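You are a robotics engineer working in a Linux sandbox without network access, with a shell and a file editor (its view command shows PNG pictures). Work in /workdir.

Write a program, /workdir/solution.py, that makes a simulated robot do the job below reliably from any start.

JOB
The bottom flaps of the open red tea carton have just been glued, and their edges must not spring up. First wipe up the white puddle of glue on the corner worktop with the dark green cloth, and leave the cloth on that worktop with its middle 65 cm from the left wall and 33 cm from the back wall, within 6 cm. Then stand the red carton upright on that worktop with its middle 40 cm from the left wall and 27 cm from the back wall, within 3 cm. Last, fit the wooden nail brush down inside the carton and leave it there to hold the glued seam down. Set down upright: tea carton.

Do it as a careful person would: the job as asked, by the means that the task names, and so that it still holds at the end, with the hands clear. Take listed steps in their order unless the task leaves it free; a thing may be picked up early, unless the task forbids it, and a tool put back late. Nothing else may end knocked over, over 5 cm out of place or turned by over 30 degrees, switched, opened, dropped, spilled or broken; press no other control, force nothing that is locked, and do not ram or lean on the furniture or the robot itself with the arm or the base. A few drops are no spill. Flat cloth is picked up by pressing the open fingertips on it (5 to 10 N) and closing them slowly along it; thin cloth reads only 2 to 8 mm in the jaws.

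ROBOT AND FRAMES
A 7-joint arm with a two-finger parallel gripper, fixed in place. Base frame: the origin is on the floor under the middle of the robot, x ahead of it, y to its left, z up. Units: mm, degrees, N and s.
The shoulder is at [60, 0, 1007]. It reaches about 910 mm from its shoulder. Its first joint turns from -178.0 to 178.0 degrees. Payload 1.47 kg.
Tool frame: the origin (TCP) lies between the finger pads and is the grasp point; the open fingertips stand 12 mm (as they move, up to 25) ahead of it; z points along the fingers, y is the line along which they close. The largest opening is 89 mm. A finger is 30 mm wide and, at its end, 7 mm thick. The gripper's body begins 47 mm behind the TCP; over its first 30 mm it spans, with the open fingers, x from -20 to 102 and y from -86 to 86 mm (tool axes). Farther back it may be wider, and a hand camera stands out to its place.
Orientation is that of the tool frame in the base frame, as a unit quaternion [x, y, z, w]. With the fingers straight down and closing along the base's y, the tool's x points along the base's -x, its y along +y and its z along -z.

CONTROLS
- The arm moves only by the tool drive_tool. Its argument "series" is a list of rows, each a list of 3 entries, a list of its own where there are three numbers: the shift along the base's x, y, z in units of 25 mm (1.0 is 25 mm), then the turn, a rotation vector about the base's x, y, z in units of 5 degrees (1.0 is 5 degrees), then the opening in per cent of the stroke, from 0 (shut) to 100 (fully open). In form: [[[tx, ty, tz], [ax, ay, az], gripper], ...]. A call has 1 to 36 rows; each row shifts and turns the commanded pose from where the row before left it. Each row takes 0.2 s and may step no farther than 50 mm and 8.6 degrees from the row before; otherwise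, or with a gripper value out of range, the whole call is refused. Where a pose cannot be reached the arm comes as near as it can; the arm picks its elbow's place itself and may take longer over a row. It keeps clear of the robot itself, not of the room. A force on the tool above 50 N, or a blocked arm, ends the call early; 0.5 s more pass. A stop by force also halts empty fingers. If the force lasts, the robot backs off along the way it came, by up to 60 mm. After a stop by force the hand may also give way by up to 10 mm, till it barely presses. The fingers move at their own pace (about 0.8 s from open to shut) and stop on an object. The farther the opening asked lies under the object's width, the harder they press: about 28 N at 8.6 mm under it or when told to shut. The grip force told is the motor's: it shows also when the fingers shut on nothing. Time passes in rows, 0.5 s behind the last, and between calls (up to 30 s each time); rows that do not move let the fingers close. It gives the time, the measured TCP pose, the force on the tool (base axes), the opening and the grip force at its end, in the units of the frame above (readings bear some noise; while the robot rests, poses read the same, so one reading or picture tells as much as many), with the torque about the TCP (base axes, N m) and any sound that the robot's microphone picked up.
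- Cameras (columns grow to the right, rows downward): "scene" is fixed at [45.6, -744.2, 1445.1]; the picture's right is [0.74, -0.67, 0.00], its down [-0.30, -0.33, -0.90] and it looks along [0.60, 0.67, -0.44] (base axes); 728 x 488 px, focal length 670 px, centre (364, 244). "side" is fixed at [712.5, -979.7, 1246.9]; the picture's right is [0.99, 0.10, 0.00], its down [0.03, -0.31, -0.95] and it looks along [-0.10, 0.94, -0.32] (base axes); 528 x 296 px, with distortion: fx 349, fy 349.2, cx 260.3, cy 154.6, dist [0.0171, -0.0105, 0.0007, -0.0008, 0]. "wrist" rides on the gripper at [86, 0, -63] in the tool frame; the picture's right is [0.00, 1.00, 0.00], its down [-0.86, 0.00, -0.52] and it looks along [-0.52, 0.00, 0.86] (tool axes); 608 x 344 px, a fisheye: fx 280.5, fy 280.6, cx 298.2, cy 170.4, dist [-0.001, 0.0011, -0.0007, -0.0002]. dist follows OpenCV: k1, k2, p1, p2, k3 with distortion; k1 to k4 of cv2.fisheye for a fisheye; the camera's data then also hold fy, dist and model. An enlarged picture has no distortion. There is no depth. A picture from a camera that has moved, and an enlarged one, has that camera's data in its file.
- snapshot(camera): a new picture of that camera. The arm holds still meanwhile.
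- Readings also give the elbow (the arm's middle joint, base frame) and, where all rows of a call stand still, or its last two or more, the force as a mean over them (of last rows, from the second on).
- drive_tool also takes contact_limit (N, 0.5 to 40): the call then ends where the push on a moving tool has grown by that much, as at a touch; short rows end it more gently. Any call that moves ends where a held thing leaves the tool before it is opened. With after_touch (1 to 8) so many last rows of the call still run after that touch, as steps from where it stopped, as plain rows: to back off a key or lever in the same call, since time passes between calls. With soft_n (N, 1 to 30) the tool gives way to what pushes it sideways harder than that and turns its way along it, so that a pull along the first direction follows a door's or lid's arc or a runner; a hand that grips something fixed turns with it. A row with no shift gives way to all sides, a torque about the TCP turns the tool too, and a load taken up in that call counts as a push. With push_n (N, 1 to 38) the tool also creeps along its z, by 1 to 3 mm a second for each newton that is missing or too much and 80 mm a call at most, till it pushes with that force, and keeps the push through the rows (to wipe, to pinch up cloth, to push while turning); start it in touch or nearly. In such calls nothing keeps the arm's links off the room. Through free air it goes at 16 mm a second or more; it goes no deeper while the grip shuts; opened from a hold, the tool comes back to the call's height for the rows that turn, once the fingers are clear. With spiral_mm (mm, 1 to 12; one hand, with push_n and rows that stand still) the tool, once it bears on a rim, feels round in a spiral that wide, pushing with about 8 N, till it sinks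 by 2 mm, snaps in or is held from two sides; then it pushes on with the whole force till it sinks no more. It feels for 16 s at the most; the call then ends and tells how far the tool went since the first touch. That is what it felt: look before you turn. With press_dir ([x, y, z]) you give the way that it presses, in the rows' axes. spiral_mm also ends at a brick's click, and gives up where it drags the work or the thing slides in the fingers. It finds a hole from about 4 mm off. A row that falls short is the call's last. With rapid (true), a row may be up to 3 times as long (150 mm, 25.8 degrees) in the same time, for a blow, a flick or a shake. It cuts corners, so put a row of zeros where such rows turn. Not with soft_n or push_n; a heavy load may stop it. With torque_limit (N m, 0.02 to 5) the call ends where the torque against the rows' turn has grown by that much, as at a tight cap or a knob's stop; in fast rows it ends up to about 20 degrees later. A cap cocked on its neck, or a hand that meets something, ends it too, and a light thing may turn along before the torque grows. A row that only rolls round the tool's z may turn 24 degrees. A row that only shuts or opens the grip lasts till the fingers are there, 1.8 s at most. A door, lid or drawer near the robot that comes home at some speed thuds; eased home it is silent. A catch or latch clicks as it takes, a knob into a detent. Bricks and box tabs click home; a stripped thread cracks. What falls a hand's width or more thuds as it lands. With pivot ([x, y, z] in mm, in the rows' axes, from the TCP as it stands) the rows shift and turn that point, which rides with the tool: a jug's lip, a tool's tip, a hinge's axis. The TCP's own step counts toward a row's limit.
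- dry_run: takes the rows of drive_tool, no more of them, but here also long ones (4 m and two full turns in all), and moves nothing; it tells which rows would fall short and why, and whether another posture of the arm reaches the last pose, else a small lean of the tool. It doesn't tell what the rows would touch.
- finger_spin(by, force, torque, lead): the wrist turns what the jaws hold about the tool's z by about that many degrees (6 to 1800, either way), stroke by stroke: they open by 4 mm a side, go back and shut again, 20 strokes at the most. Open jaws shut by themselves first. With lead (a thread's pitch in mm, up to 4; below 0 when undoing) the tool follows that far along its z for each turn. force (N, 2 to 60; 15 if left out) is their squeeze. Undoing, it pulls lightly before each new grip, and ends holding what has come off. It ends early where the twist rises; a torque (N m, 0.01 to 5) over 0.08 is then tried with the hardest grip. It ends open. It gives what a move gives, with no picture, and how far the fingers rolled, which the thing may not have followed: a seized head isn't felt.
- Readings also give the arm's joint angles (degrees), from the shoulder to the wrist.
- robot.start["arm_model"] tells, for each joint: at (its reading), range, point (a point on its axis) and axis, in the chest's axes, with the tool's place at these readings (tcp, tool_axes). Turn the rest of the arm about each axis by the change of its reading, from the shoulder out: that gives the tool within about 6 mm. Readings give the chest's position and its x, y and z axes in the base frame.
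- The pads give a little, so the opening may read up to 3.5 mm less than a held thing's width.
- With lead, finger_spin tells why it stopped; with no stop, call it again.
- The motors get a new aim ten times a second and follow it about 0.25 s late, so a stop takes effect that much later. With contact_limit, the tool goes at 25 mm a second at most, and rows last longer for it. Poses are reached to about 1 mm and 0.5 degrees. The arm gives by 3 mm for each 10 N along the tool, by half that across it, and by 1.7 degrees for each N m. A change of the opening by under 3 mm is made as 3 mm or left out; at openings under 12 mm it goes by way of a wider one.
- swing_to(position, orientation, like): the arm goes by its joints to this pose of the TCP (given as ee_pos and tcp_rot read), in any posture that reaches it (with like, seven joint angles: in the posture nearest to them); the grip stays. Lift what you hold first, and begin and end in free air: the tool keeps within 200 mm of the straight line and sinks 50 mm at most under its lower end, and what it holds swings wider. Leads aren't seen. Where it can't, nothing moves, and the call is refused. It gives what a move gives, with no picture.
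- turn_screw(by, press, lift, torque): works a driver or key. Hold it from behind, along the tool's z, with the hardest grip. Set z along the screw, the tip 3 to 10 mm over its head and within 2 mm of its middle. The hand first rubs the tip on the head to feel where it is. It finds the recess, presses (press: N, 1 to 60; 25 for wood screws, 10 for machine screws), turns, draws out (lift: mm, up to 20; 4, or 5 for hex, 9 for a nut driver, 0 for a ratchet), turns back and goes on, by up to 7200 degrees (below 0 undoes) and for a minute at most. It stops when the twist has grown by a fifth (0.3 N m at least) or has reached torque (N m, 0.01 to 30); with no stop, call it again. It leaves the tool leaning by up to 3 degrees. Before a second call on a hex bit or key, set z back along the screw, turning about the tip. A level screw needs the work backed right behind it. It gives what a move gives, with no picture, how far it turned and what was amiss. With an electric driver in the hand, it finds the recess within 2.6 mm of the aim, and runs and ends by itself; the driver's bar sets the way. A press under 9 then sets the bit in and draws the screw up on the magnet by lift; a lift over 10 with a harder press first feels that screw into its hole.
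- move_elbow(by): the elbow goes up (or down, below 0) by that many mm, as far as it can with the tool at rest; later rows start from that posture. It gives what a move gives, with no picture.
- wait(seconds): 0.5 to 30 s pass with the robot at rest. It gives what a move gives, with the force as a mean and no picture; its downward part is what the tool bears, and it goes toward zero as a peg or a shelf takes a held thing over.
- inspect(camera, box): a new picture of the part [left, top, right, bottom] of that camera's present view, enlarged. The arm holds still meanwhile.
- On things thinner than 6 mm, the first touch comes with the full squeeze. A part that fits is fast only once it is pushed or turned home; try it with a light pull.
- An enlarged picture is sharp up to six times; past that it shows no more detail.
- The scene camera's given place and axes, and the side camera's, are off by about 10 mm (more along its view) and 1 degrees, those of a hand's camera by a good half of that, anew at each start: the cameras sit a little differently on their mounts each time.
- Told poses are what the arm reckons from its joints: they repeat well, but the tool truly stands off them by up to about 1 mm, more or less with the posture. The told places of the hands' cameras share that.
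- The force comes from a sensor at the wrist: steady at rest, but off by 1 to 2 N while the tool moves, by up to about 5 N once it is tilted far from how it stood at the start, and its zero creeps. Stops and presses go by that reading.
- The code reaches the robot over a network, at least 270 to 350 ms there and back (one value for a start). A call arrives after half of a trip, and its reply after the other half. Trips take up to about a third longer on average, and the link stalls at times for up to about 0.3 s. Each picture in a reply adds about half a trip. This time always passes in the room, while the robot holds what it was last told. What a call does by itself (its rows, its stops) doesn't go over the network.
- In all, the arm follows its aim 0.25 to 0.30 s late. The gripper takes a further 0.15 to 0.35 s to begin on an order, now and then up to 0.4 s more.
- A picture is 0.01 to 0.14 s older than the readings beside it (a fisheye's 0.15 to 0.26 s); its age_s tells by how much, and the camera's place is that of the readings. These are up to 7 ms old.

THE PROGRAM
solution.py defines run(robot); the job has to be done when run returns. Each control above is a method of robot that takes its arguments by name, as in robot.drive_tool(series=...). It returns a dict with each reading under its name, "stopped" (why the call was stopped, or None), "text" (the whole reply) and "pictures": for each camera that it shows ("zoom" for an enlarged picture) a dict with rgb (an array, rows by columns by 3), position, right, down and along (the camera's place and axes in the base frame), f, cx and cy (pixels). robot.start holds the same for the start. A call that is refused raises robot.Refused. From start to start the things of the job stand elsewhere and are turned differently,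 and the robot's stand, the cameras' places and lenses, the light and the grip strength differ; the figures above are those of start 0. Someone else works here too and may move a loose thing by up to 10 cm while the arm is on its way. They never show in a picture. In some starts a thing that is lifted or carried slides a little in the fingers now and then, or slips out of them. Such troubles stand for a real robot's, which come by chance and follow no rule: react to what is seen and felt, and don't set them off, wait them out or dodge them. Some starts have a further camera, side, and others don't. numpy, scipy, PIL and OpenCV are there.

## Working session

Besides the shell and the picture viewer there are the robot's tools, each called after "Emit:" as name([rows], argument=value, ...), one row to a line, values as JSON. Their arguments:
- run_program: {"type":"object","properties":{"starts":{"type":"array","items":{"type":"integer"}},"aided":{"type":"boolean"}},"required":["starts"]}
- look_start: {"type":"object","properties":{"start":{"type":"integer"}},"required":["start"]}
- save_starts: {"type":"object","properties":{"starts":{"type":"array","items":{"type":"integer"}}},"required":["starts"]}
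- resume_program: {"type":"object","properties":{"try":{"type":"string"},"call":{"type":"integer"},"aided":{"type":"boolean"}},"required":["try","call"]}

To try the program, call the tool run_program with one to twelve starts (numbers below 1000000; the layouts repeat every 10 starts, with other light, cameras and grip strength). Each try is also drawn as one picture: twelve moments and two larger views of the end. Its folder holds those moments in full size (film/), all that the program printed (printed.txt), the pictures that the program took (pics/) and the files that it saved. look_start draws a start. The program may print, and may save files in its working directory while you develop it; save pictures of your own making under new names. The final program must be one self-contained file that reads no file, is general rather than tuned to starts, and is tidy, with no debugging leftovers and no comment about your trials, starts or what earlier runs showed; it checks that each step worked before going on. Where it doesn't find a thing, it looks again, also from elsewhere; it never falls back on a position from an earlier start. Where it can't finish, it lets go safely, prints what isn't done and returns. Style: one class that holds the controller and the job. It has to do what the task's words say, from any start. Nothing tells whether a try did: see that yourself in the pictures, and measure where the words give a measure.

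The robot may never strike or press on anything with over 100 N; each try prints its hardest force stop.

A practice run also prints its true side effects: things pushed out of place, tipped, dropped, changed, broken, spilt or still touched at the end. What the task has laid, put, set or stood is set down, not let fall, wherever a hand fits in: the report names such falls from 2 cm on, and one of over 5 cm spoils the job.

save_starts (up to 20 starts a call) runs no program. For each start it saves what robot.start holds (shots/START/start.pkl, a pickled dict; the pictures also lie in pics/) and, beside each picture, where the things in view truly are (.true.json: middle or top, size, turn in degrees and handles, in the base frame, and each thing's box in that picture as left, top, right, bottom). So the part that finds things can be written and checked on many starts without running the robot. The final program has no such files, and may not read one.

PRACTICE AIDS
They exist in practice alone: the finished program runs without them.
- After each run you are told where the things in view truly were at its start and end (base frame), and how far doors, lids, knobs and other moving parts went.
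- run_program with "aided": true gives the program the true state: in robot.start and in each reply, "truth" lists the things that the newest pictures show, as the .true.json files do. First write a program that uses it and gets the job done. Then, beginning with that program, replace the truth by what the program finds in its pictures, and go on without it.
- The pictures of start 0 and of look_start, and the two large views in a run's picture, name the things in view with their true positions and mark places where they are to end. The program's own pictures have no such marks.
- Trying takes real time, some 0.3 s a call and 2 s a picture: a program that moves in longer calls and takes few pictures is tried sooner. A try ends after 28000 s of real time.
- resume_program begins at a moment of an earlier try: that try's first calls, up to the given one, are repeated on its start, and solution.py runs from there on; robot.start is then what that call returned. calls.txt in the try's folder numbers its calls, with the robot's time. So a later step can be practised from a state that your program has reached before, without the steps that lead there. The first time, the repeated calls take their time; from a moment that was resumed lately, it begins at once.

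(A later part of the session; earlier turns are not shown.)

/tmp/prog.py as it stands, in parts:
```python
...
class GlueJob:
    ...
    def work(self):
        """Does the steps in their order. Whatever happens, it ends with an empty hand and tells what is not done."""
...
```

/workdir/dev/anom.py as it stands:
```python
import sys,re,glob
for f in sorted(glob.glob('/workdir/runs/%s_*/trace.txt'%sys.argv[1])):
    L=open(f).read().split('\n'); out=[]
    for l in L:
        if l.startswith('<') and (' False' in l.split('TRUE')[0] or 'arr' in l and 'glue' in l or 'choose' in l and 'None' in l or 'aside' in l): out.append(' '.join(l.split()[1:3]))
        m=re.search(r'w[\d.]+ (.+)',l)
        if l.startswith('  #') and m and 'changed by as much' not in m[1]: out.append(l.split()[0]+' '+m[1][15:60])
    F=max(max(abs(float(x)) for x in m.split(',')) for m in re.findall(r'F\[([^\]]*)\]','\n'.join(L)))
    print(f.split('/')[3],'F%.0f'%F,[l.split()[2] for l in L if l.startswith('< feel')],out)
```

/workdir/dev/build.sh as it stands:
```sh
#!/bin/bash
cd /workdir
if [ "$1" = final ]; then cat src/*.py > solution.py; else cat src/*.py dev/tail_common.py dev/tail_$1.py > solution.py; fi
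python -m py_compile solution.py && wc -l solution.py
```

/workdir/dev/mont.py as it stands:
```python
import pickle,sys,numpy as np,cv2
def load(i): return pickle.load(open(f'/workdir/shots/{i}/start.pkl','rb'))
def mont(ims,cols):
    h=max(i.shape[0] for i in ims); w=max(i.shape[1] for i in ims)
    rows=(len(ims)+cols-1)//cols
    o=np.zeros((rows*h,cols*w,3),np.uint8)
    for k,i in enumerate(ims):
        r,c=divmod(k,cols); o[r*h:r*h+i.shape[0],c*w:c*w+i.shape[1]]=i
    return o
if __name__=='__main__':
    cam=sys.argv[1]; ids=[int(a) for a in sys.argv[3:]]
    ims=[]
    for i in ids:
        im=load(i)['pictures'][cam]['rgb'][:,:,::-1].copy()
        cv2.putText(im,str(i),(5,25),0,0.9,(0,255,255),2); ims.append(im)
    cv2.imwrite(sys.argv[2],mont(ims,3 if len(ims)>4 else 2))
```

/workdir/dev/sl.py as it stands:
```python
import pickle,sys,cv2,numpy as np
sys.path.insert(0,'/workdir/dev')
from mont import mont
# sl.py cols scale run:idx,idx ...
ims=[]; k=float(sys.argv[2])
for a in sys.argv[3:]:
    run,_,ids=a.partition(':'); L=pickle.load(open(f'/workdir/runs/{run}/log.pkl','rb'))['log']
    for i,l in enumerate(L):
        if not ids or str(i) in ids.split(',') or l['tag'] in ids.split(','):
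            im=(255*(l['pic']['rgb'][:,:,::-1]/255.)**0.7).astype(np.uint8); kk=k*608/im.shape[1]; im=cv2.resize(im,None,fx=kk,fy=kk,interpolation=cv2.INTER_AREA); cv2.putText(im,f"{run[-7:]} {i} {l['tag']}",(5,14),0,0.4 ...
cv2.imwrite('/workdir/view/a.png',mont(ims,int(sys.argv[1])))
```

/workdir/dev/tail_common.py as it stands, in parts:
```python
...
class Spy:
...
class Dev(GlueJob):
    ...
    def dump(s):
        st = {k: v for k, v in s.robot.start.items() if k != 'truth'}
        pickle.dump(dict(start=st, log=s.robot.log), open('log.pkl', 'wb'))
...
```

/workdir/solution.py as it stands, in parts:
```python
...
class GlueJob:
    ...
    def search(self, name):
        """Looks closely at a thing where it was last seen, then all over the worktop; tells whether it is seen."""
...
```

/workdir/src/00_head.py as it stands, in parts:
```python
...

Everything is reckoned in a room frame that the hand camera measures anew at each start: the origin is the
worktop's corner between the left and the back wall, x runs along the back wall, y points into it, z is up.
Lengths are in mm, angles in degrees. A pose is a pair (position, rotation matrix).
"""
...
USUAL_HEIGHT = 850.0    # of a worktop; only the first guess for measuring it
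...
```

View /workdir/view/a.png

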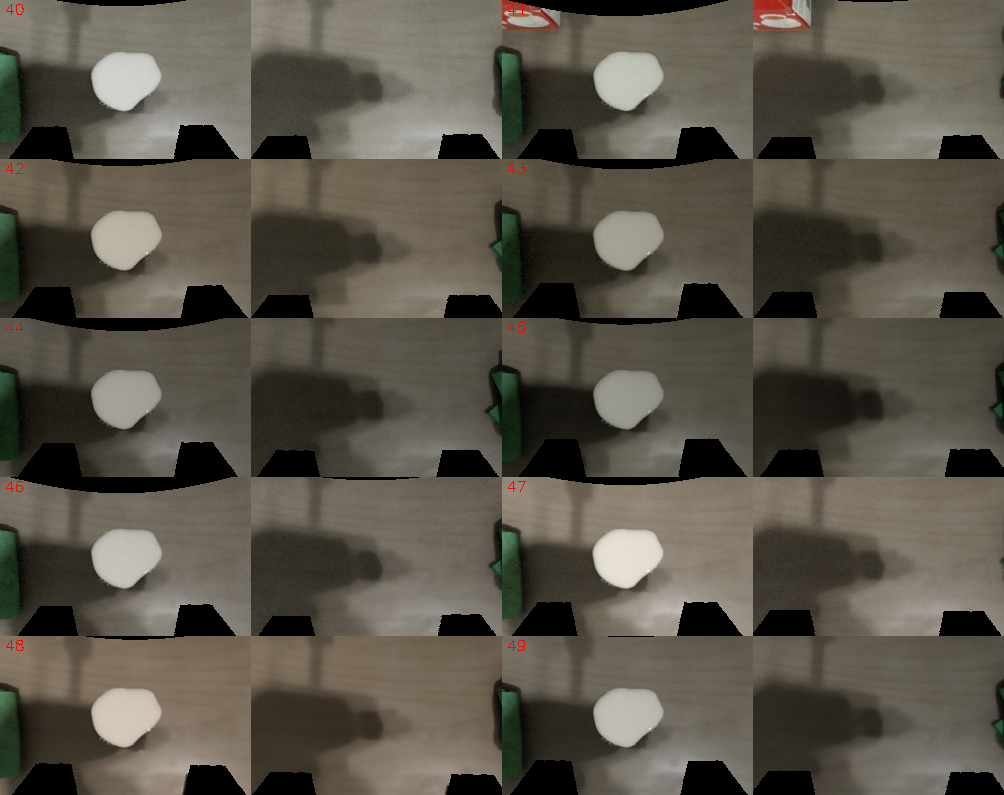

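```bash
cd /workdir && sed -i "s/m=re.search(r'w\[\\\\d.\]+ (.+)',l)/m=re.search(r'\\\\] w[\\\\d.]+ (\\\\S.+)',l)/" dev/anom.py && python dev/anom.py 027 | cut -c1-330; sed -n '/#47 /,/#64 /p' runs/027_start41/trace.txt | grep -E '^<|look|#5[245]' | cut -c1-170; python dev/sl.py 3 0.6 027_start41:14,15,16 2>&1 | tail -2
```

```text
027_start40 F7 ['39.04'] []
027_start41 F7 ['40.43'] ['take:carton False']
027_start42 F7 ['39.69'] []
027_start43 F7 ['39.89'] []
027_start44 F7 ['40.79'] ['is_still_there:brush False', '#80 14: the held thing left the tool; the command', 'carry False', 'insert_brush False']
027_start45 F7 ['40.85'] []
027_start46 F7 ['39.68'] []
027_start47 F7 ['39.36'] ['is_still_there:brush False']
027_start48 F7 ['40.08'] []
027_start49 F7 ['39.92'] ['is_still_there:brush False']
  #48 look 14 search:carton
< search:carton True [307.8, -234.3, 39.0] yaw -180 up 0.00 TRUE False
< choose:carton {grip:([243.8, -236.6, 74.1], arr3)} cost 0
< go_home True 
  #52 drive12  t153 p[250, -258, 120] yaw89 tilt[24, 8] J[50, 15, 13, 107, -6, 32, 22] F[-0.2, -0.6, 0.0] w27.5 
  #53 look 15 is_still_there:carton
< is_still_there:carton True 
  #54 drive18 {'contact_limit': 3} t156 p[248, -252, 110] yaw89 tilt[24, 8] J[50, 17, 13, 106, -6, 31, 23] F[-0.2, -0.7, 1.2] w27.5 stopped in row 7: the force on the too
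  #55 drive10  t158 p[257, -279, 168] yaw89 tilt[24, 8] J[49, 8, 14, 108, -3, 38, 20] F[-0.2, -0.7, 0.3] w27.5 
< take:carton False 
  #58 look 16 search:carton
  #60 look 17 search:carton
< search:carton True [323.1, -285.3, 39.0] yaw -1 up 0.00 TRUE False
< choose:carton {grip:([387.0, -288.4, 74.1], arr3)} cost 0
  #63 look 18 is_still_there:carton
< is_still_there:carton True 
```

View /workdir/view/a.png

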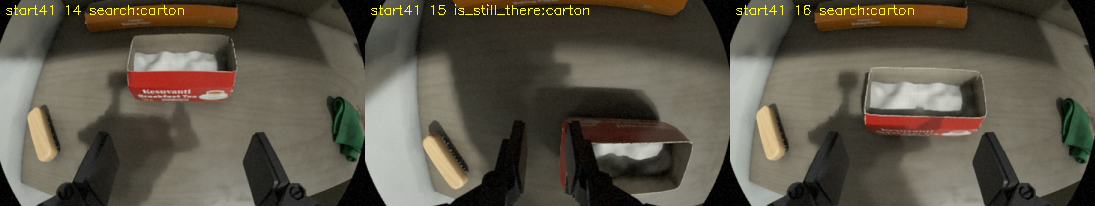

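```bash
cd /workdir && python - <<'E'
f='src/00_head.py'; s=open(f).read()
a="""Everything is reckoned in a room frame that the hand camera measures anew at each start: the origin is the
worktop's corner between the left and the back wall, x runs along the back wall, y points into it, z is up.
"""
b="""Everything is reckoned in a room frame that the hand camera measures first: its origin is the worktop's corner
between the left and the back wall, x runs along the back wall, y points into it, z is up.
"""
assert a in s; open(f,'w').write(s.replace(a,b))
E
dev/build.sh final; sed -n 1,80p solution.py; grep -n -B2 -A1 '# -----' solution.py | grep -v '^--$' | grep -vE '^[0-9]+-$' | cut -c1-110 | tail -24; python - <<'E'
import ast,re
s=open('/workdir/solution.py').read(); t=ast.parse(s)
names=[n.name for n in ast.walk(t) if isinstance(n,ast.FunctionDef)]+re.findall(r'^([A-Z_]+)\b',s,re.M)
print('unused',[n for n in names if len(re.findall(r'\b'+n+r'\b',s))<2])
print([ (i,l) for i,l in enumerate(s.split('\n'),1) if re.search(r'open\(|pickle|truth|trial|debug|TODO|\bprint\(',l)])
print('3+ blank',len(re.findall(r'\n\n\n\n',s)),'trailing',len(re.findall(r' +\n',s)))
E
```

```text
1404 solution.py
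"""Wipe up the glue, put the cloth aside, stand the tea carton in its place and fit the nail brush into it.

Everything is reckoned in a room frame that the hand camera measures first: its origin is the worktop's corner
between the left and the back wall, x runs along the back wall, y points into it, z is up.
Lengths are in mm, angles in degrees. A pose is a pair (position, rotation matrix).
"""
import itertools

import cv2
import numpy as np
from scipy import ndimage
from scipy.optimize import least_squares, minimize
from scipy.spatial.transform import Rotation

UP = np.array([0.0, 0.0, 1.0])

CLOTH_GOAL, CARTON_GOAL = np.array([650.0, -330.0, 0.0]), np.array([400.0, -270.0, 0.0])
PLACES = {"cloth": (CLOTH_GOAL, 35.0), "carton": (CARTON_GOAL, 14.0)}    # and how near a thing must be seen to it

SIZES = {"carton": np.array([140.0, 66.0, 78.0]), "brush": np.array([95.0, 36.0, 34.0]),
         "cloth": np.array([120.0, 120.0, 44.0])}
# Level rectangles (half length, half width, height over the middle) of the carton's walls, of the brush's wooden
# back, and of the brush with its bristles, which is much the same bar whichever side is up.
RINGS = {"carton": np.array([(69, 30, -39), (69, 32, 3), (63.5, 27.3, 41)]),
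         "brush": np.array([(42, 13, 0), (46, 17, 0), (47, 18, 12), (43, 15, 17), (0.1, 0.1, 17)]),
         "bar": np.array([(0.1, 0.1, -16), (41, 13, -16), (45, 17, -9), (45, 17, 9), (41, 13, 16), (0.1, 0.1, 16)])}
CLOTH_EDGE = 15.0       # height at which the crumpled cloth shows its outline
WALL_SLOPE = 8.0        # by which the carton's end walls lean in
BRUSH_TILT = 47.0       # at which the brush goes into the carton
BRUSH_SEAT = (28, 46)   # heights between which the fingertips meet a brush that lies flat in the carton

# The fingers' openings: before a grasp, asked in it, read while the thing is held, and to let it go.
OPENINGS = {"cloth": 67, "carton": 28, "brush": 58}
SQUEEZES = {"cloth": 0, "carton": 0, "brush": 22}
GRIP_WIDTHS = {"cloth": (1.5, 45), "carton": (1.2, 12), "brush": (27, 41)}
RELEASES = {"cloth": 72, "carton": 24, "brush": 46}
LIFTS = {"cloth": 45, "carton": 18, "brush": 22}
CLOTH_HEIGHTS = (0, 110, 140)   # of the hand on its way with the cloth; at 0 it goes straight
ABOVE_THINGS = 115.0            # height from which the open hand passes over every loose thing
OVERVIEWS = ((250, -250), (550, -300), (130, -220), (400, -200), (720, -280))     # looked at in a search
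ATTEMPTS = 8
STROKE = 89.0
YAW_RANGE = (-80.0, 260.0)      # of the hand, short of where the yaw wraps
ELBOW_RANGE = (36.0, 167.0)     # short of the stretched and of the folded arm

USUAL_HEIGHT = 850.0    # of a worktop; only the first guess for measuring it
WORKTOP_DEPTH = 440.0
WALL_PANEL = 10.0       # thickness of the panel on the back wall

# What the arm has to keep off, as boxes (lowest corner, highest corner).
FURNITURE = {
    "left wall": ((-500, -1500, -900), (0, 500, 1500)),
    "back wall": ((-500, 0, -900), (1500, 500, 1500)),
    "worktop": ((0, -440, -900), (1500, 0, 0)),
    "wall cabinet": ((0, -425, 460), (840, 0, 1500)),
    "cabinet handles": ((350, -462, 530), (490, -425, 800)),
    "things along the back wall": ((0, -86, 0), (1500, 0, 50)),
    "things on the next worktop": ((850, -1500, -900), (1500, 0, 350)),
}
AMPLE, TIGHT = 20.0, 4.0    # clearance that is sought, and the least that is accepted


class GlueJob:
    """The robot's controller and the job that it does."""

    def __init__(self, robot):
        self.robot = robot
        self.state = robot.start
        self.arm = {key: np.array(value, float) for key, value in robot.start["arm_model"].items()}
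        self.axes, self.origin = np.eye(3), np.array([0.0, 0.0, USUAL_HEIGHT])
        self.camera_error = np.zeros(6)
        self.opening = robot.start["grip_width"]
        self.furniture = {}
        self.things = {}
        self.brush_fell = False
        self.skins = {}
        self.held, self.in_hand = None, None
        self.undone = []

    # ------------------------------------------------------------------ geometry
78-        self.undone = []
80:    # ------------------------------------------------------------------ geometry
129-        return self.chain(self.joints)[0][1]
131:    # ------------------------------------------------------------------ the arm's model
210-                for k in np.arange(1, count + 1) / count]
212:    # ------------------------------------------------------------------ moving
253-            like=joints.tolist())
255:    # ------------------------------------------------------------------ planning
379-        return None
381:    # ------------------------------------------------------------------ cameras
445-        return np.dstack([x, y, 0 * x]) + middle
447:    # ------------------------------------------------------------------ measuring the room
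666-        return next(self.on_level(view, pixels, 0) for view, pixels in edges if pixels is not None)
668:    # ------------------------------------------------------------------ finding the loose things
926-        return False
928:    # ------------------------------------------------------------------ taking and leaving things
1095-                return
1097:    # ------------------------------------------------------------------ the glue and the cloth
1202-        self.undone.append("wiping off the last pale patches, which three wipes have left")
1204:    # ------------------------------------------------------------------ the carton
1238-        raise RuntimeError("the carton does not get to its place")
1240:    # ------------------------------------------------------------------ the brush
1367-        raise RuntimeError("the brush does not get to lie in the carton")
1369:    # ------------------------------------------------------------------ the job
unused ['__init__']
[(486, '        trials = np.arange(-45, 45, 0.1)'), (487, '        apart = (np.subtract.outer(trials, angles) + 45) % 90 - 45'), (488, '        return trials[np.argmax(np.exp(-0.5 * (apart / 1.2) ** 2) @ weights)]'), (591, "        # The solver's trial steps are relative, so its numbers are kept well away from zero."), (1382, '                print("The arm finds no free way back and stays where it is.")'), (1384, '            print(f"The arm stays where it is: {trouble}.")'), (1398, '            print(f"Stopped: {trouble}.")'), (1400, '        print(f"Not done: {\'; \'.join(self.undone)}." if self.undone else "The job is done.")')]
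3+ blank 0 trailing 0
```

```bash
cd /workdir && python - <<'E'
def sub(f,a,b,n=1):
    f='src/'+f+'.py'
    s=open(f).read(); assert s.count(a)==n,(f,a,s.count(a)); open(f,'w').write(s.replace(a,b))
sub('40_room','trials','yaws',3)
sub('45_room2',"The solver's trial steps are relative","The solver's difference steps are relative")
s=open('src/00_head.py').read(); a=s.index('        self.axes, self.origin =')
s=s[:a]+'''        self.axes, self.origin = np.eye(3), np.array([0.0, 0.0, USUAL_HEIGHT])      # of the room frame
        self.camera_error = np.zeros(6)             # the hand camera's shift and turn on its mount
        self.opening = robot.start["grip_width"]    # as last asked
        self.furniture, self.things = {}, {}        # name -> (middle, rotation, size)
        self.held, self.in_hand = None, None        # the held thing's name and its placing in the tool's frame
        self.brush_fell = False                     # if so, it may lie any side up
        self.skins = {}
        self.undone = []
'''
open('src/00_head.py','w').write(s)
E
cat > dev/tail_glance.py <<'E'
class G(Dev):
    n = 0
    def green_patch(s, view):
        s.n += 1
        return None if s.n <= len(s.robot.start['pictures']) else super().green_patch(view)
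    def wipe_up(s, p): raise RuntimeError('test ends')
def run(robot):
    spy = Spy(robot); j = G(spy); spy.job = j
    j.work(); j.dump()
E
dev/build.sh glance
```

```text
1467 solution.py
```

Emit:
run_program(starts=[2,5], aided=true)

```text
start 2: the program ran to its end; ended at 52 s after 22 calls; force stops 0; side effects: none; picture: runs/028_start2/film.png
truly, at the start (base frame, mm): dark green cloth middle [311.0, 400.0, 863.0], its own corners [[300.0, 474.0, 855.0], [301.0, 460.0, 861.0], [330.0, 465.0, 855.0], [265.0, 449.0, 864.0]], 29% lying open; corner worktop top [502.0, 382.0, 850.0], turned -45.0 degrees; tea box middle [311.0, 624.0, 889.0], turned -45.0 degrees; nail brush middle [208.0, 496.0, 867.0], turned 141.0 degrees
truly, at the end (base frame, mm): dark green cloth middle [311.0, 400.0, 863.0], its own corners [[300.0, 474.0, 855.0], [301.0, 460.0, 861.0], [330.0, 465.0, 855.0], [265.0, 449.0, 864.0]], 29% lying open; corner worktop top [502.0, 382.0, 850.0], turned -45.0 degrees; tea box middle [311.0, 624.0, 889.0], turned -45.0 degrees; nail brush middle [208.0, 496.0, 867.0], turned 141.0 degrees; right black switch middle [619.0, 567.0, 999.0], turned to -6.0 degrees (shut -6.0, open 6.0); left black switch middle [602.0, 584.0, 999.0], turned to -6.0 degrees (shut -6.0, open 6.0); baking paper box middle [468.0, 621.0, 874.0], turned -45.0 degrees
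truly, parts that move: right black switch turns from -6 (shut) to 6 (open) degrees: -6 at the start, -6 to -6 on the way, -6 at the end; left black switch turns from -6 (shut) to 6 (open) degrees: -6 at the start, -6 to -6 on the way, -6 at the end; night light switch turns from -8 (shut) to 8 (open) degrees: -8 at the start, -8 to -8 on the way, -8 at the end
Stopped: test ends.
Not done: wiping up the glue and leaving the cloth in its place; standing the carton in its place; fitting the brush into the carton; the last check of the cloth's and the carton's place.

start 5: the program ran to its end; ended at 54 s after 23 calls; force stops 0; side effects: none; picture: runs/028_start5/film.png
truly, at the start (base frame, mm): dark green cloth middle [435.0, -275.0, 863.0], its own corners [[510.0, -265.0, 855.0], [495.0, -266.0, 861.0], [501.0, -295.0, 855.0], [485.0, -230.0, 864.0]], 29% lying open; corner worktop top [417.0, -467.0, 850.0], turned -135.0 degrees; tea box middle [673.0, -293.0, 889.0], turned -135.0 degrees; nail brush middle [562.0, -211.0, 867.0], turned 23.0 degrees
truly, at the end (base frame, mm): dark green cloth middle [435.0, -275.0, 863.0], its own corners [[510.0, -265.0, 855.0], [495.0, -266.0, 861.0], [501.0, -295.0, 855.0], [485.0, -230.0, 864.0]], 29% lying open; corner worktop top [417.0, -467.0, 850.0], turned -135.0 degrees; tea box middle [673.0, -293.0, 889.0], turned -135.0 degrees; nail brush middle [562.0, -211.0, 867.0], turned 23.0 degrees; mug middle [406.0, -387.0, 1379.0], turned 105.0 degrees; baking paper box middle [658.0, -431.0, 874.0], turned -135.0 degrees; left black switch middle [620.0, -567.0, 999.0], turned to -6.0 degrees (shut -6.0, open 6.0); right black switch middle [603.0, -584.0, 999.0], turned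 to -6.0 degrees (shut -6.0, open 6.0)
truly, parts that move: left black switch turns from -6 (shut) to 6 (open) degrees: -6 at the start, -6 to -6 on the way, -6 at the end; right black switch turns from -6 (shut) to 6 (open) degrees: -6 at the start, -6 to -6 on the way, -6 at the end; night light switch turns from -8 (shut) to 8 (open) degrees: -8 at the start, -8 to -8 on the way, -8 at the end
Stopped: test ends.
Not done: wiping up the glue and leaving the cloth in its place; standing the carton in its place; fitting the brush into the carton; the last check of the cloth's and the carton's place.
```

```bash
cd /workdir && for s in 2 5; do head -4 runs/028_start$s/trace.txt | cut -c1-130; grep '^< survey' runs/028_start$s/trace.txt; done; dev/build.sh final; md5sum solution.py; cp solution.py /tmp/final_029.py
```

```text
  #1 drive7  t2 p[119, 373, 321] yaw135 tilt[0, 0] J[73, -16, 6, 100, 2, 96, -56] F[0.1, 0.0, -0.1] w88.7 
  #2 look 0 survey
  #3 drive6  t5 p[-202, 282, 202] yaw180 tilt[0, 0] J[74, -26, 5, 128, 2, 78, -56] F[0.2, 0.1, 0.0] w88.7 
  #4 swing0  t7 p[0, 400, 202] yaw90 tilt[40, 0] J[46, -43, 0, 156, 0, 27, 0] F[1.4, -0.2, -1.3] w88.7 
< survey arr316 origin [360.1, 852.1, 849.5] yaw -44.96 cam [4.0, 1.1, -8.5, 0.5, -0.3, -0.3]
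  #1 drive8  t2 p[224, -229, 380] yaw225 tilt[0, 0] J[-40, -28, -8, 99, -4, 110, 86] F[0.2, 0.0, 0.4] w88.9 
  #2 look 0 survey
  #3 drive7  t5 p[43, 255, 202] yaw-0 tilt[0, 0] J[-42, -44, -8, 139, -6, 85, 88] F[0.4, 0.1, 0.4] w88.9 
  #4 swing0  t8 p[0, 410, 202] yaw90 tilt[40, 0] J[-44, -40, 0, 155, -1, 25, 0] F[0.3, 0.0, -0.2] w88.9 
< survey arr329 origin [888.6, -327.3, 847.6] yaw -135.30 cam [1.5, -2.0, 2.4, -0.5, -0.1, -0.3]
1402 solution.py
6972eb8d9f1f85af443ed0f5dd2eae01  solution.py
```

Emit:
run_program(starts=[1050,2051,3052,4053,5054,6055,7056,8057,9058,10059])

```text
start 1050: the program ran to its end; ended at 266 s after 99 calls; force stops 0; side effects: none; picture: runs/029_start1050/film.png
truly, at the start (base frame, mm): dark green cloth middle [552.0, 113.0, 863.0], its own corners [[598.0, 173.0, 855.0], [588.0, 162.0, 861.0], [612.0, 145.0, 855.0], [555.0, 180.0, 864.0]], 29% lying open; corner worktop top [675.0, -35.0, 850.0], turned -90.0 degrees; tea box middle [735.0, 176.0, 889.0], turned -90.0 degrees; nail brush middle [583.0, 296.0, 867.0], turned 21.0 degrees
truly, at the end (base frame, mm): dark green cloth middle [577.0, -261.0, 871.0], its own corners [[625.0, -244.0, 853.0], [611.0, -215.0, 860.0], [633.0, -227.0, 870.0], [571.0, -206.0, 854.0]], 22% lying open; corner worktop top [675.0, -35.0, 850.0], turned -90.0 degrees; tea box middle [633.0, -5.0, 889.0], turned -89.0 degrees; nail brush middle [634.0, -24.0, 870.0], turned 91.0 degrees; right black switch middle [889.0, 13.0, 999.0], turned to -6.0 degrees (shut -6.0, open 6.0); left black switch middle [889.0, 37.0, 999.0], turned to -6.0 degrees (shut -6.0, open 6.0); baking paper box middle [820.0, 150.0, 874.0], turned -90.0 degrees
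truly, parts that move: right black switch turns from -6 (shut) to 6 (open) degrees: -6 at the start, -6 to -6 on the way, -6 at the end; left black switch turns from -6 (shut) to 6 (open) degrees: -6 at the start, -6 to -6 on the way, -6 at the end; night light switch turns from -8 (shut) to 8 (open) degrees: -8 at the start, -8 to -8 on the way, -8 at the end
The job is done.

start 2051: the program ran to its end; ended at 270 s after 101 calls; force stops 0; side effects: none; picture: runs/029_start2051/film.png
truly, at the start (base frame, mm): dark green cloth middle [311.0, 470.0, 863.0], its own corners [[300.0, 545.0, 855.0], [301.0, 531.0, 861.0], [330.0, 536.0, 855.0], [265.0, 520.0, 864.0]], 29% lying open; corner worktop top [502.0, 453.0, 850.0], turned -45.0 degrees; tea box middle [410.0, 536.0, 889.0], turned -45.0 degrees; nail brush middle [179.0, 630.0, 867.0], turned -99.0 degrees
truly, at the end (base frame, mm): dark green cloth middle [591.0, 227.0, 868.0], its own corners [[545.0, 229.0, 853.0], [541.0, 245.0, 853.0], [553.0, 261.0, 854.0], [534.0, 211.0, 855.0]], 22% lying open; corner worktop top [502.0, 453.0, 850.0], turned -45.0 degrees; tea box middle [451.0, 448.0, 889.0], turned -44.0 degrees; nail brush middle [463.0, 441.0, 870.0], turned -43.0 degrees; right black switch middle [619.0, 638.0, 999.0], turned to -6.0 degrees (shut -6.0, open 6.0); left black switch middle [602.0, 655.0, 999.0], turned to -6.0 degrees (shut -6.0, open 6.0); baking paper box middle [486.0, 674.0, 874.0], turned -45.0 degrees
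truly, parts that move: right black switch turns from -6 (shut) to 6 (open) degrees: -6 at the start, -6 to -6 on the way, -6 at the end; left black switch turns from -6 (shut) to 6 (open) degrees: -6 at the start, -6 to -6 on the way, -6 at the end; night light switch turns from -8 (shut) to 8 (open) degrees: -8 at the start, -8 to -8 on the way, -8 at the end
The job is done.

start 3052: the program ran to its end; ended at 250 s after 90 calls; force stops 0; side effects: none; picture: runs/029_start3052/film.png
truly, at the start (base frame, mm): dark green cloth middle [311.0, 400.0, 863.0], its own corners [[300.0, 474.0, 855.0], [301.0, 460.0, 861.0], [330.0, 465.0, 855.0], [265.0, 449.0, 864.0]], 29% lying open; corner worktop top [502.0, 382.0, 850.0], turned -45.0 degrees; tea box middle [311.0, 624.0, 889.0], turned -45.0 degrees; nail brush middle [208.0, 496.0, 867.0], turned 141.0 degrees
truly, at the end (base frame, mm): dark green cloth middle [591.0, 153.0, 870.0], its own corners [[614.0, 200.0, 853.0], [584.0, 210.0, 861.0], [609.0, 217.0, 872.0], [550.0, 188.0, 854.0]], 22% lying open; corner worktop top [502.0, 382.0, 850.0], turned -45.0 degrees; tea box middle [452.0, 376.0, 889.0], turned -44.0 degrees; nail brush middle [467.0, 365.0, 870.0], turned 138.0 degrees; right black switch middle [619.0, 567.0, 999.0], turned to -6.0 degrees (shut -6.0, open 6.0); left black switch middle [602.0, 584.0, 999.0], turned to -6.0 degrees (shut -6.0, open 6.0); baking paper box middle [468.0, 621.0, 874.0], turned -45.0 degrees
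truly, parts that move: right black switch turns from -6 (shut) to 6 (open) degrees: -6 at the start, -6 to -6 on the way, -6 at the end; left black switch turns from -6 (shut) to 6 (open) degrees: -6 at the start, -6 to -6 on the way, -6 at the end; night light switch turns from -8 (shut) to 8 (open) degrees: -8 at the start, -8 to -8 on the way, -8 at the end
The job is done.

start 4053: the program ran to its end; ended at 337 s after 121 calls; force stops 0; side effects: none; picture: runs/029_start4053/film.png
truly, at the start (base frame, mm): dark green cloth middle [275.0, 435.0, 863.0], its own corners [[265.0, 510.0, 855.0], [266.0, 495.0, 861.0], [295.0, 500.0, 855.0], [230.0, 485.0, 864.0]], 29% lying open; corner worktop top [467.0, 417.0, 850.0], turned -45.0 degrees; tea box middle [385.0, 591.0, 889.0], turned -45.0 degrees; nail brush middle [241.0, 735.0, 867.0], turned -31.0 degrees
truly, at the end (base frame, mm): dark green cloth middle [557.0, 186.0, 871.0], its own corners [[579.0, 232.0, 853.0], [550.0, 243.0, 863.0], [574.0, 250.0, 873.0], [515.0, 222.0, 855.0]], 21% lying open; corner worktop top [467.0, 417.0, 850.0], turned -45.0 degrees; tea box middle [416.0, 409.0, 889.0], turned -44.0 degrees; nail brush middle [431.0, 397.0, 870.0], turned -44.0 degrees; right black switch middle [584.0, 603.0, 999.0], turned to -6.0 degrees (shut -6.0, open 6.0); left black switch middle [567.0, 620.0, 999.0], turned to -6.0 degrees (shut -6.0, open 6.0); baking paper box middle [455.0, 634.0, 874.0], turned -45.0 degrees
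truly, parts that move: right black switch turns from -6 (shut) to 6 (open) degrees: -6 at the start, -6 to -6 on the way, -6 at the end; left black switch turns from -6 (shut) to 6 (open) degrees: -6 at the start, -6 to -6 on the way, -6 at the end; night light switch turns from -8 (shut) to 8 (open) degrees: -8 at the start, -8 to -8 on the way, -8 at the end
The job is done.

start 5054: the program ran to its end; ended at 286 s after 103 calls; force stops 0; side effects: none; picture: runs/029_start5054/film.png
truly, at the start (base frame, mm): dark green cloth middle [205.0, 506.0, 863.0], its own corners [[194.0, 580.0, 855.0], [195.0, 566.0, 861.0], [224.0, 571.0, 855.0], [159.0, 555.0, 864.0]], 29% lying open; corner worktop top [396.0, 488.0, 850.0], turned -45.0 degrees; tea box middle [115.0, 706.0, 889.0], turned -45.0 degrees; nail brush middle [63.0, 610.0, 867.0], turned -10.0 degrees
truly, at the end (base frame, mm): dark green cloth middle [480.0, 265.0, 869.0], its own corners [[504.0, 308.0, 853.0], [466.0, 322.0, 853.0], [492.0, 329.0, 860.0], [429.0, 297.0, 855.0]], 23% lying open; corner worktop top [396.0, 488.0, 850.0], turned -45.0 degrees; tea box middle [347.0, 480.0, 889.0], turned -44.0 degrees; nail brush middle [361.0, 472.0, 870.0], turned -43.0 degrees; right black switch middle [513.0, 673.0, 999.0], turned to -6.0 degrees (shut -6.0, open 6.0); night light switch middle [757.0, 382.0, 996.0], turned to -8.0 degrees (shut -8.0, open 8.0); left black switch middle [496.0, 690.0, 999.0], turned to -6.0 degrees (shut -6.0, open 6.0); night light middle [777.0, 402.0, 1020.0], turned -45.0 degrees; bottle top middle [693.0, 85.0, 857.0], turned -45.0 degrees
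truly, parts that move: night light switch turns from -8 (shut) to 8 (open) degrees: -8 at the start, -8 to -8 on the way, -8 at the end; right black switch turns from -6 (shut) to 6 (open) degrees: -6 at the start, -6 to -6 on the way, -6 at the end; left black switch turns from -6 (shut) to 6 (open) degrees: -6 at the start, -6 to -6 on the way, -6 at the end
The job is done.

start 6055: the program ran to its end; ended at 281 s after 96 calls; force stops 0; side effects: none; picture: runs/029_start6055/film.png
truly, at the start (base frame, mm): dark green cloth middle [435.0, -275.0, 863.0], its own corners [[510.0, -265.0, 855.0], [495.0, -266.0, 861.0], [500.0, -295.0, 855.0], [485.0, -230.0, 864.0]], 29% lying open; corner worktop top [417.0, -467.0, 850.0], turned -135.0 degrees; tea box middle [672.0, -293.0, 889.0], turned -135.0 degrees; nail brush middle [562.0, -211.0, 867.0], turned 23.0 degrees
truly, at the end (base frame, mm): dark green cloth middle [190.0, -550.0, 869.0], its own corners [[233.0, -576.0, 853.0], [249.0, -534.0, 853.0], [254.0, -561.0, 857.0], [222.0, -498.0, 855.0]], 23% lying open; corner worktop top [417.0, -467.0, 850.0], turned -135.0 degrees; tea box middle [411.0, -416.0, 889.0], turned -135.0 degrees; nail brush middle [401.0, -428.0, 870.0], turned -135.0 degrees; baking paper box middle [658.0, -431.0, 874.0], turned -135.0 degrees; left black switch middle [620.0, -567.0, 999.0], turned to -6.0 degrees (shut -6.0, open 6.0); right black switch middle [603.0, -584.0, 999.0], turned to -6.0 degrees (shut -6.0, open 6.0)
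truly, parts that move: left black switch turns from -6 (shut) to 6 (open) degrees: -6 at the start, -6 to -6 on the way, -6 at the end; right black switch turns from -6 (shut) to 6 (open) degrees: -6 at the start, -6 to -6 on the way, -6 at the end; night light switch turns from -8 (shut) to 8 (open) degrees: -8 at the start, -8 to -8 on the way, -8 at the end
The job is done.

start 7056: the program ran to its end; ended at 266 s after 91 calls; force stops 0; side effects: none; picture: runs/029_start7056/film.png
truly, at the start (base frame, mm): dark green cloth middle [204.0, 506.0, 863.0], its own corners [[194.0, 580.0, 855.0], [195.0, 566.0, 861.0], [224.0, 571.0, 855.0], [159.0, 555.0, 864.0]], 29% lying open; corner worktop top [396.0, 488.0, 850.0], turned -45.0 degrees; tea box middle [213.0, 808.0, 889.0], turned -45.0 degrees; nail brush middle [282.0, 620.0, 867.0], turned -44.0 degrees; spray bottle trigger middle [559.0, -234.0, 1075.0], turned to -0.0 degrees (shut 0.0, open 20.0)
truly, at the end (base frame, mm): dark green cloth middle [478.0, 264.0, 868.0], its own corners [[500.0, 307.0, 853.0], [462.0, 324.0, 853.0], [490.0, 329.0, 857.0], [425.0, 296.0, 855.0]], 24% lying open; corner worktop top [396.0, 488.0, 850.0], turned -45.0 degrees; tea box middle [344.0, 483.0, 889.0], turned -45.0 degrees; nail brush middle [358.0, 472.0, 870.0], turned 135.0 degrees; right black switch middle [513.0, 673.0, 999.0], turned to -6.0 degrees (shut -6.0, open 6.0); night light switch middle [757.0, 382.0, 996.0], turned to -8.0 degrees (shut -8.0, open 8.0); left black switch middle [496.0, 690.0, 999.0], turned to -6.0 degrees (shut -6.0, open 6.0); night light middle [777.0, 402.0, 1020.0], turned -45.0 degrees; bottle top middle [693.0, 85.0, 857.0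], turned -45.0 degrees
truly, parts that move: spray bottle trigger turns from 0 (shut) to 20 (open) degrees: -0 at the start, -0 to -0 on the way, -0 at the end; night light switch turns from -8 (shut) to 8 (open) degrees: -8 at the start, -8 to -8 on the way, -8 at the end; right black switch turns from -6 (shut) to 6 (open) degrees: -6 at the start, -6 to -6 on the way, -6 at the end; left black switch turns from -6 (shut) to 6 (open) degrees: -6 at the start, -6 to -6 on the way, -6 at the end
The job is done.

start 8057: the program ran to its end; ended at 251 s after 92 calls; force stops 0; side effects: none; picture: runs/029_start8057/film.png
truly, at the start (base frame, mm): dark green cloth middle [275.0, 506.0, 863.0], its own corners [[265.0, 581.0, 855.0], [265.0, 566.0, 861.0], [295.0, 571.0, 855.0], [230.0, 555.0, 864.0]], 29% lying open; corner worktop top [466.0, 488.0, 850.0], turned -45.0 degrees; tea box middle [436.0, 634.0, 889.0], turned -45.0 degrees; nail brush middle [169.0, 610.0, 867.0], turned -3.0 degrees
truly, at the end (base frame, mm): dark green cloth middle [550.0, 264.0, 869.0], its own corners [[578.0, 308.0, 853.0], [537.0, 323.0, 853.0], [563.0, 329.0, 859.0], [541.0, 288.0, 853.0]], 22% lying open; corner worktop top [466.0, 488.0, 850.0], turned -45.0 degrees; tea box middle [413.0, 479.0, 889.0], turned -44.0 degrees; nail brush middle [428.0, 471.0, 870.0], turned -43.0 degrees; right black switch middle [584.0, 673.0, 999.0], turned to -6.0 degrees (shut -6.0, open 6.0); left black switch middle [567.0, 690.0, 999.0], turned to -6.0 degrees (shut -6.0, open 6.0); night light switch middle [827.0, 382.0, 996.0], turned to -8.0 degrees (shut -8.0, open 8.0)
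truly, parts that move: right black switch turns from -6 (shut) to 6 (open) degrees: -6 at the start, -6 to -6 on the way, -6 at the end; left black switch turns from -6 (shut) to 6 (open) degrees: -6 at the start, -6 to -6 on the way, -6 at the end; night light switch turns from -8 (shut) to 8 (open) degrees: -8 at the start, -8 to -8 on the way, -8 at the end
The job is done.

start 9058: the program ran to its end; ended at 408 s after 138 calls; force stops 0; side effects: none; picture: runs/029_start9058/film.png
truly, at the start (base frame, mm): dark green cloth middle [275.0, 506.0, 863.0], its own corners [[265.0, 580.0, 855.0], [266.0, 566.0, 861.0], [295.0, 571.0, 855.0], [230.0, 555.0, 864.0]], 29% lying open; corner worktop top [467.0, 488.0, 850.0], turned -45.0 degrees; tea box middle [238.0, 722.0, 889.0], turned -45.0 degrees; nail brush middle [180.0, 635.0, 867.0], turned -169.0 degrees
truly, at the end (base frame, mm): dark green cloth middle [551.0, 261.0, 868.0], its own corners [[576.0, 302.0, 853.0], [536.0, 321.0, 853.0], [563.0, 326.0, 856.0], [542.0, 284.0, 853.0]], 23% lying open; corner worktop top [467.0, 488.0, 850.0], turned -45.0 degrees; tea box middle [418.0, 483.0, 889.0], turned -45.0 degrees; nail brush middle [425.0, 483.0, 870.0], turned -40.0 degrees; right black switch middle [584.0, 673.0, 999.0], turned to -6.0 degrees (shut -6.0, open 6.0); left black switch middle [567.0, 690.0, 999.0], turned to -6.0 degrees (shut -6.0, open 6.0); baking paper box middle [431.0, 728.0, 874.0], turned -45.0 degrees; night light switch middle [828.0, 382.0, 996.0], turned to -8.0 degrees (shut -8.0, open 8.0)
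truly, parts that move: right black switch turns from -6 (shut) to 6 (open) degrees: -6 at the start, -6 to -6 on the way, -6 at the end; left black switch turns from -6 (shut) to 6 (open) degrees: -6 at the start, -6 to -6 on the way, -6 at the end; night light switch turns from -8 (shut) to 8 (open) degrees: -8 at the start, -8 to -8 on the way, -8 at the end
The job is done.

start 10059: the program ran to its end; ended at 279 s after 94 calls; force stops 0; side effects: none; picture: runs/029_start10059/film.png
truly, at the start (base frame, mm): dark green cloth middle [452.0, 163.0, 863.0], its own corners [[498.0, 223.0, 855.0], [488.0, 212.0, 861.0], [512.0, 195.0, 855.0], [455.0, 230.0, 864.0]], 29% lying open; corner worktop top [575.0, 15.0, 850.0], turned -90.0 degrees; tea box middle [613.0, 236.0, 889.0], turned -90.0 degrees; nail brush middle [481.0, 369.0, 867.0], turned 114.0 degrees
truly, at the end (base frame, mm): dark green cloth middle [477.0, -203.0, 869.0], its own corners [[527.0, -188.0, 854.0], [509.0, -154.0, 855.0], [533.0, -167.0, 865.0], [466.0, -145.0, 855.0]], 23% lying open; corner worktop top [575.0, 15.0, 850.0], turned -90.0 degrees; tea box middle [531.0, 44.0, 889.0], turned -89.0 degrees; nail brush middle [534.0, 25.0, 870.0], turned 91.0 degrees; right black switch middle [789.0, 63.0, 999.0], turned to -6.0 degrees (shut -6.0, open 6.0); left black switch middle [789.0, 87.0, 999.0], turned to -6.0 degrees (shut -6.0, open 6.0); baking paper box middle [720.0, 194.0, 874.0], turned -90.0 degrees
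truly, parts that move: right black switch turns from -6 (shut) to 6 (open) degrees: -6 at the start, -6 to -6 on the way, -6 at the end; left black switch turns from -6 (shut) to 6 (open) degrees: -6 at the start, -6 to -6 on the way, -6 at the end; night light switch turns from -8 (shut) to 8 (open) degrees: -8 at the start, -8 to -8 on the way, -8 at the end
The job is done.
```

```bash
cd /workdir && md5sum solution.py && ls runs | tail -15 && ls runs/029_start9058 runs/029_start9058/film runs/029_start9058/pics | head -120 && cat runs/029_start9058/printed.txt
```

```text
6972eb8d9f1f85af443ed0f5dd2eae01  solution.py
027_start47
027_start48
027_start49
028_start2
028_start5
029_start10059
029_start1050
029_start2051
029_start3052
029_start4053
029_start5054
029_start6055
029_start7056
029_start8057
029_start9058
runs/029_start9058:
calls.txt
film
film.png
pics
printed.txt
solution.py

runs/029_start9058/film:
00_0s.png
01_28s.png
02_52s.png
03_76s.png
04_104s.png
05_127s.png
06_153s.png
07_182s.png
08_232s.png
09_292s.png
10_346s.png
11_408s.png

runs/029_start9058/pics:
000_scene.json
000_scene.png
000_side.json
000_side.png
000_wrist.json
000_wrist.png
003_wrist.json
003_wrist.png
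006_wrist.json
006_wrist.png
009_wrist.json
009_wrist.png
011_wrist.json
011_wrist.png
014_wrist.json
014_wrist.png
016_wrist.json
016_wrist.png
019_wrist.json
019_wrist.png
021_wrist.json
021_wrist.png
024_wrist.json
024_wrist.png
027_wrist.json
027_wrist.png
031_wrist.json
031_wrist.png
058_wrist.json
058_wrist.png
060_wrist.json
060_wrist.png
063_wrist.json
063_wrist.png
065_wrist.json
065_wrist.png
069_wrist.json
069_wrist.png
082_wrist.json
082_wrist.png
086_wrist.json
086_wrist.png
091_wrist.json
091_wrist.png
110_wrist.json
110_wrist.png
114_wrist.json
114_wrist.png
116_wrist.json
116_wrist.png
122_wrist.json
122_wrist.png
133_wrist.json
133_wrist.png
138_wrist.json
138_wrist.png
143_wrist.json
143_wrist.png
160_wrist.json
160_wrist.png
168_wrist.json
168_wrist.png
170_wrist.json
170_wrist.png
The job is done.
```

View /workdir/runs/029_start9058/film.png

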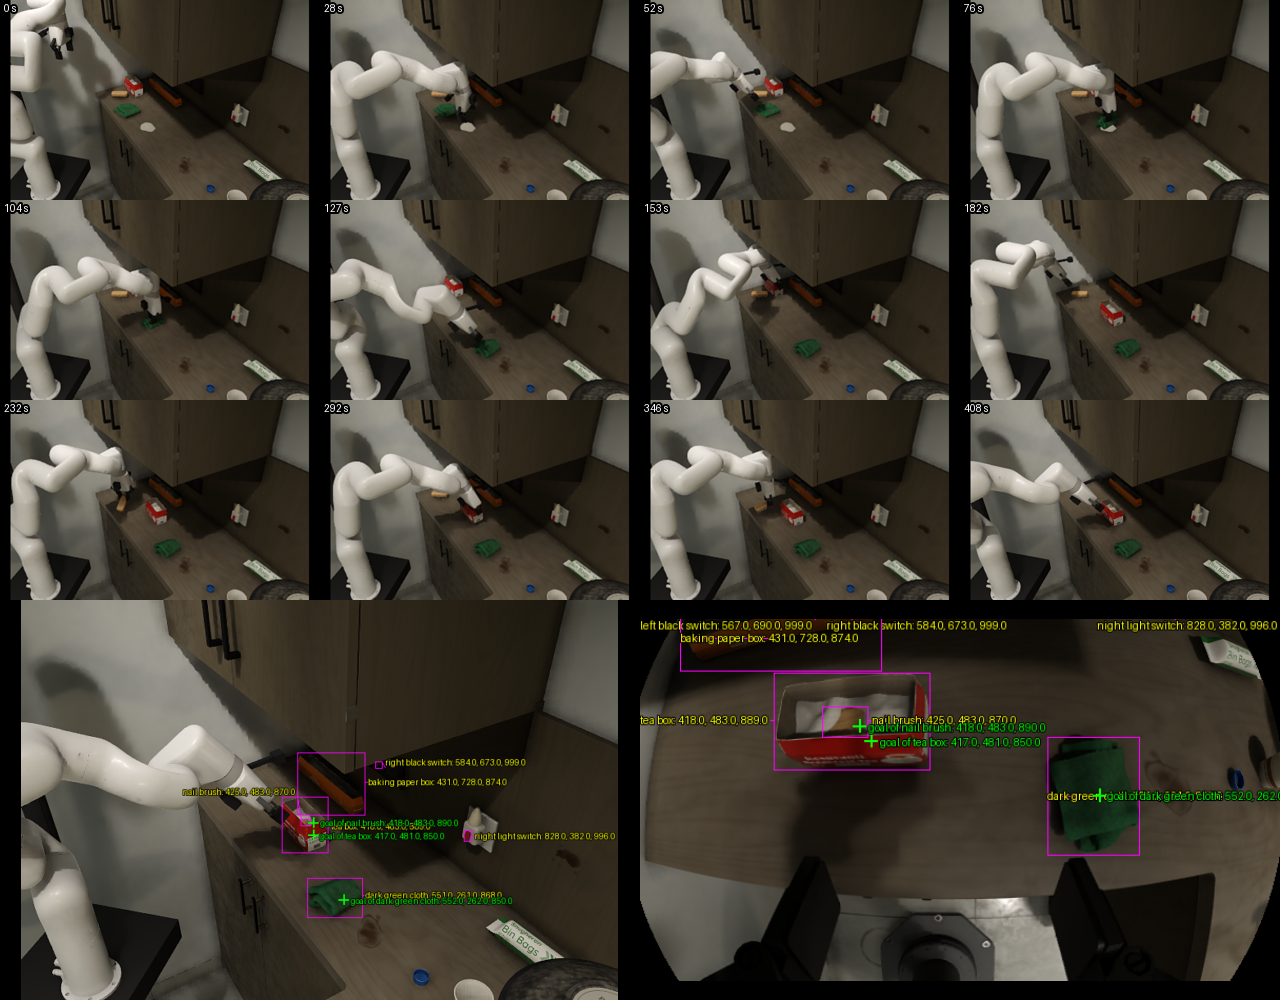

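```bash
cd /workdir && cut -c1-170 runs/029_start9058/calls.txt | sed -n 60,180p
```

```text
60 175.1 s drive_tool
61 175.5 s snapshot
62 178.1 s drive_tool
63 182.3 s drive_tool
64 182.7 s snapshot
65 185.8 s drive_tool
66 190.3 s drive_tool
67 196.6 s drive_tool
68 197.0 s snapshot
69 201.4 s drive_tool
70 204.5 s drive_tool
71 206.4 s drive_tool
72 214.6 s drive_tool
73 220.8 s drive_tool
74 222.3 s drive_tool
75 223.6 s drive_tool
76 231.9 s drive_tool
77 238.0 s drive_tool
78 241.2 s drive_tool
79 243.2 s drive_tool
80 246.1 s drive_tool
81 248.2 s drive_tool
82 254.6 s drive_tool
83 257.1 s drive_tool
84 257.6 s snapshot
85 260.5 s drive_tool
86 264.6 s drive_tool
87 265.1 s snapshot
88 268.7 s drive_tool
89 269.1 s snapshot
90 272.1 s drive_tool
91 275.8 s drive_tool
92 277.2 s swing_to
93 279.9 s drive_tool
94 280.3 s snapshot
95 285.3 s drive_tool
96 288.0 s drive_tool
97 289.7 s drive_tool
98 291.6 s drive_tool
99 294.6 s drive_tool
100 296.9 s drive_tool
101 299.9 s drive_tool
102 302.2 s drive_tool
103 305.5 s drive_tool
104 305.9 s snapshot
105 308.6 s drive_tool
106 310.0 s swing_to
107 314.2 s drive_tool
108 314.6 s snapshot
109 317.7 s drive_tool
110 322.1 s drive_tool
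111 328.5 s drive_tool
112 328.8 s snapshot
113 333.3 s drive_tool
114 336.2 s drive_tool
115 338.1 s drive_tool
116 346.4 s drive_tool
117 352.5 s drive_tool
118 355.0 s drive_tool
119 358.1 s drive_tool
120 361.1 s drive_tool
121 363.0 s drive_tool
122 365.5 s drive_tool
123 367.7 s drive_tool
124 373.5 s drive_tool
125 375.2 s swing_to
126 377.5 s drive_tool
127 377.9 s snapshot
128 380.4 s drive_tool
129 383.2 s drive_tool
130 389.9 s drive_tool
131 393.0 s drive_tool
132 395.5 s drive_tool
133 399.0 s drive_tool
134 399.4 s snapshot
135 403.0 s drive_tool
136 403.4 s snapshot
137 406.0 s drive_tool
138 407.9 s swing_to
```

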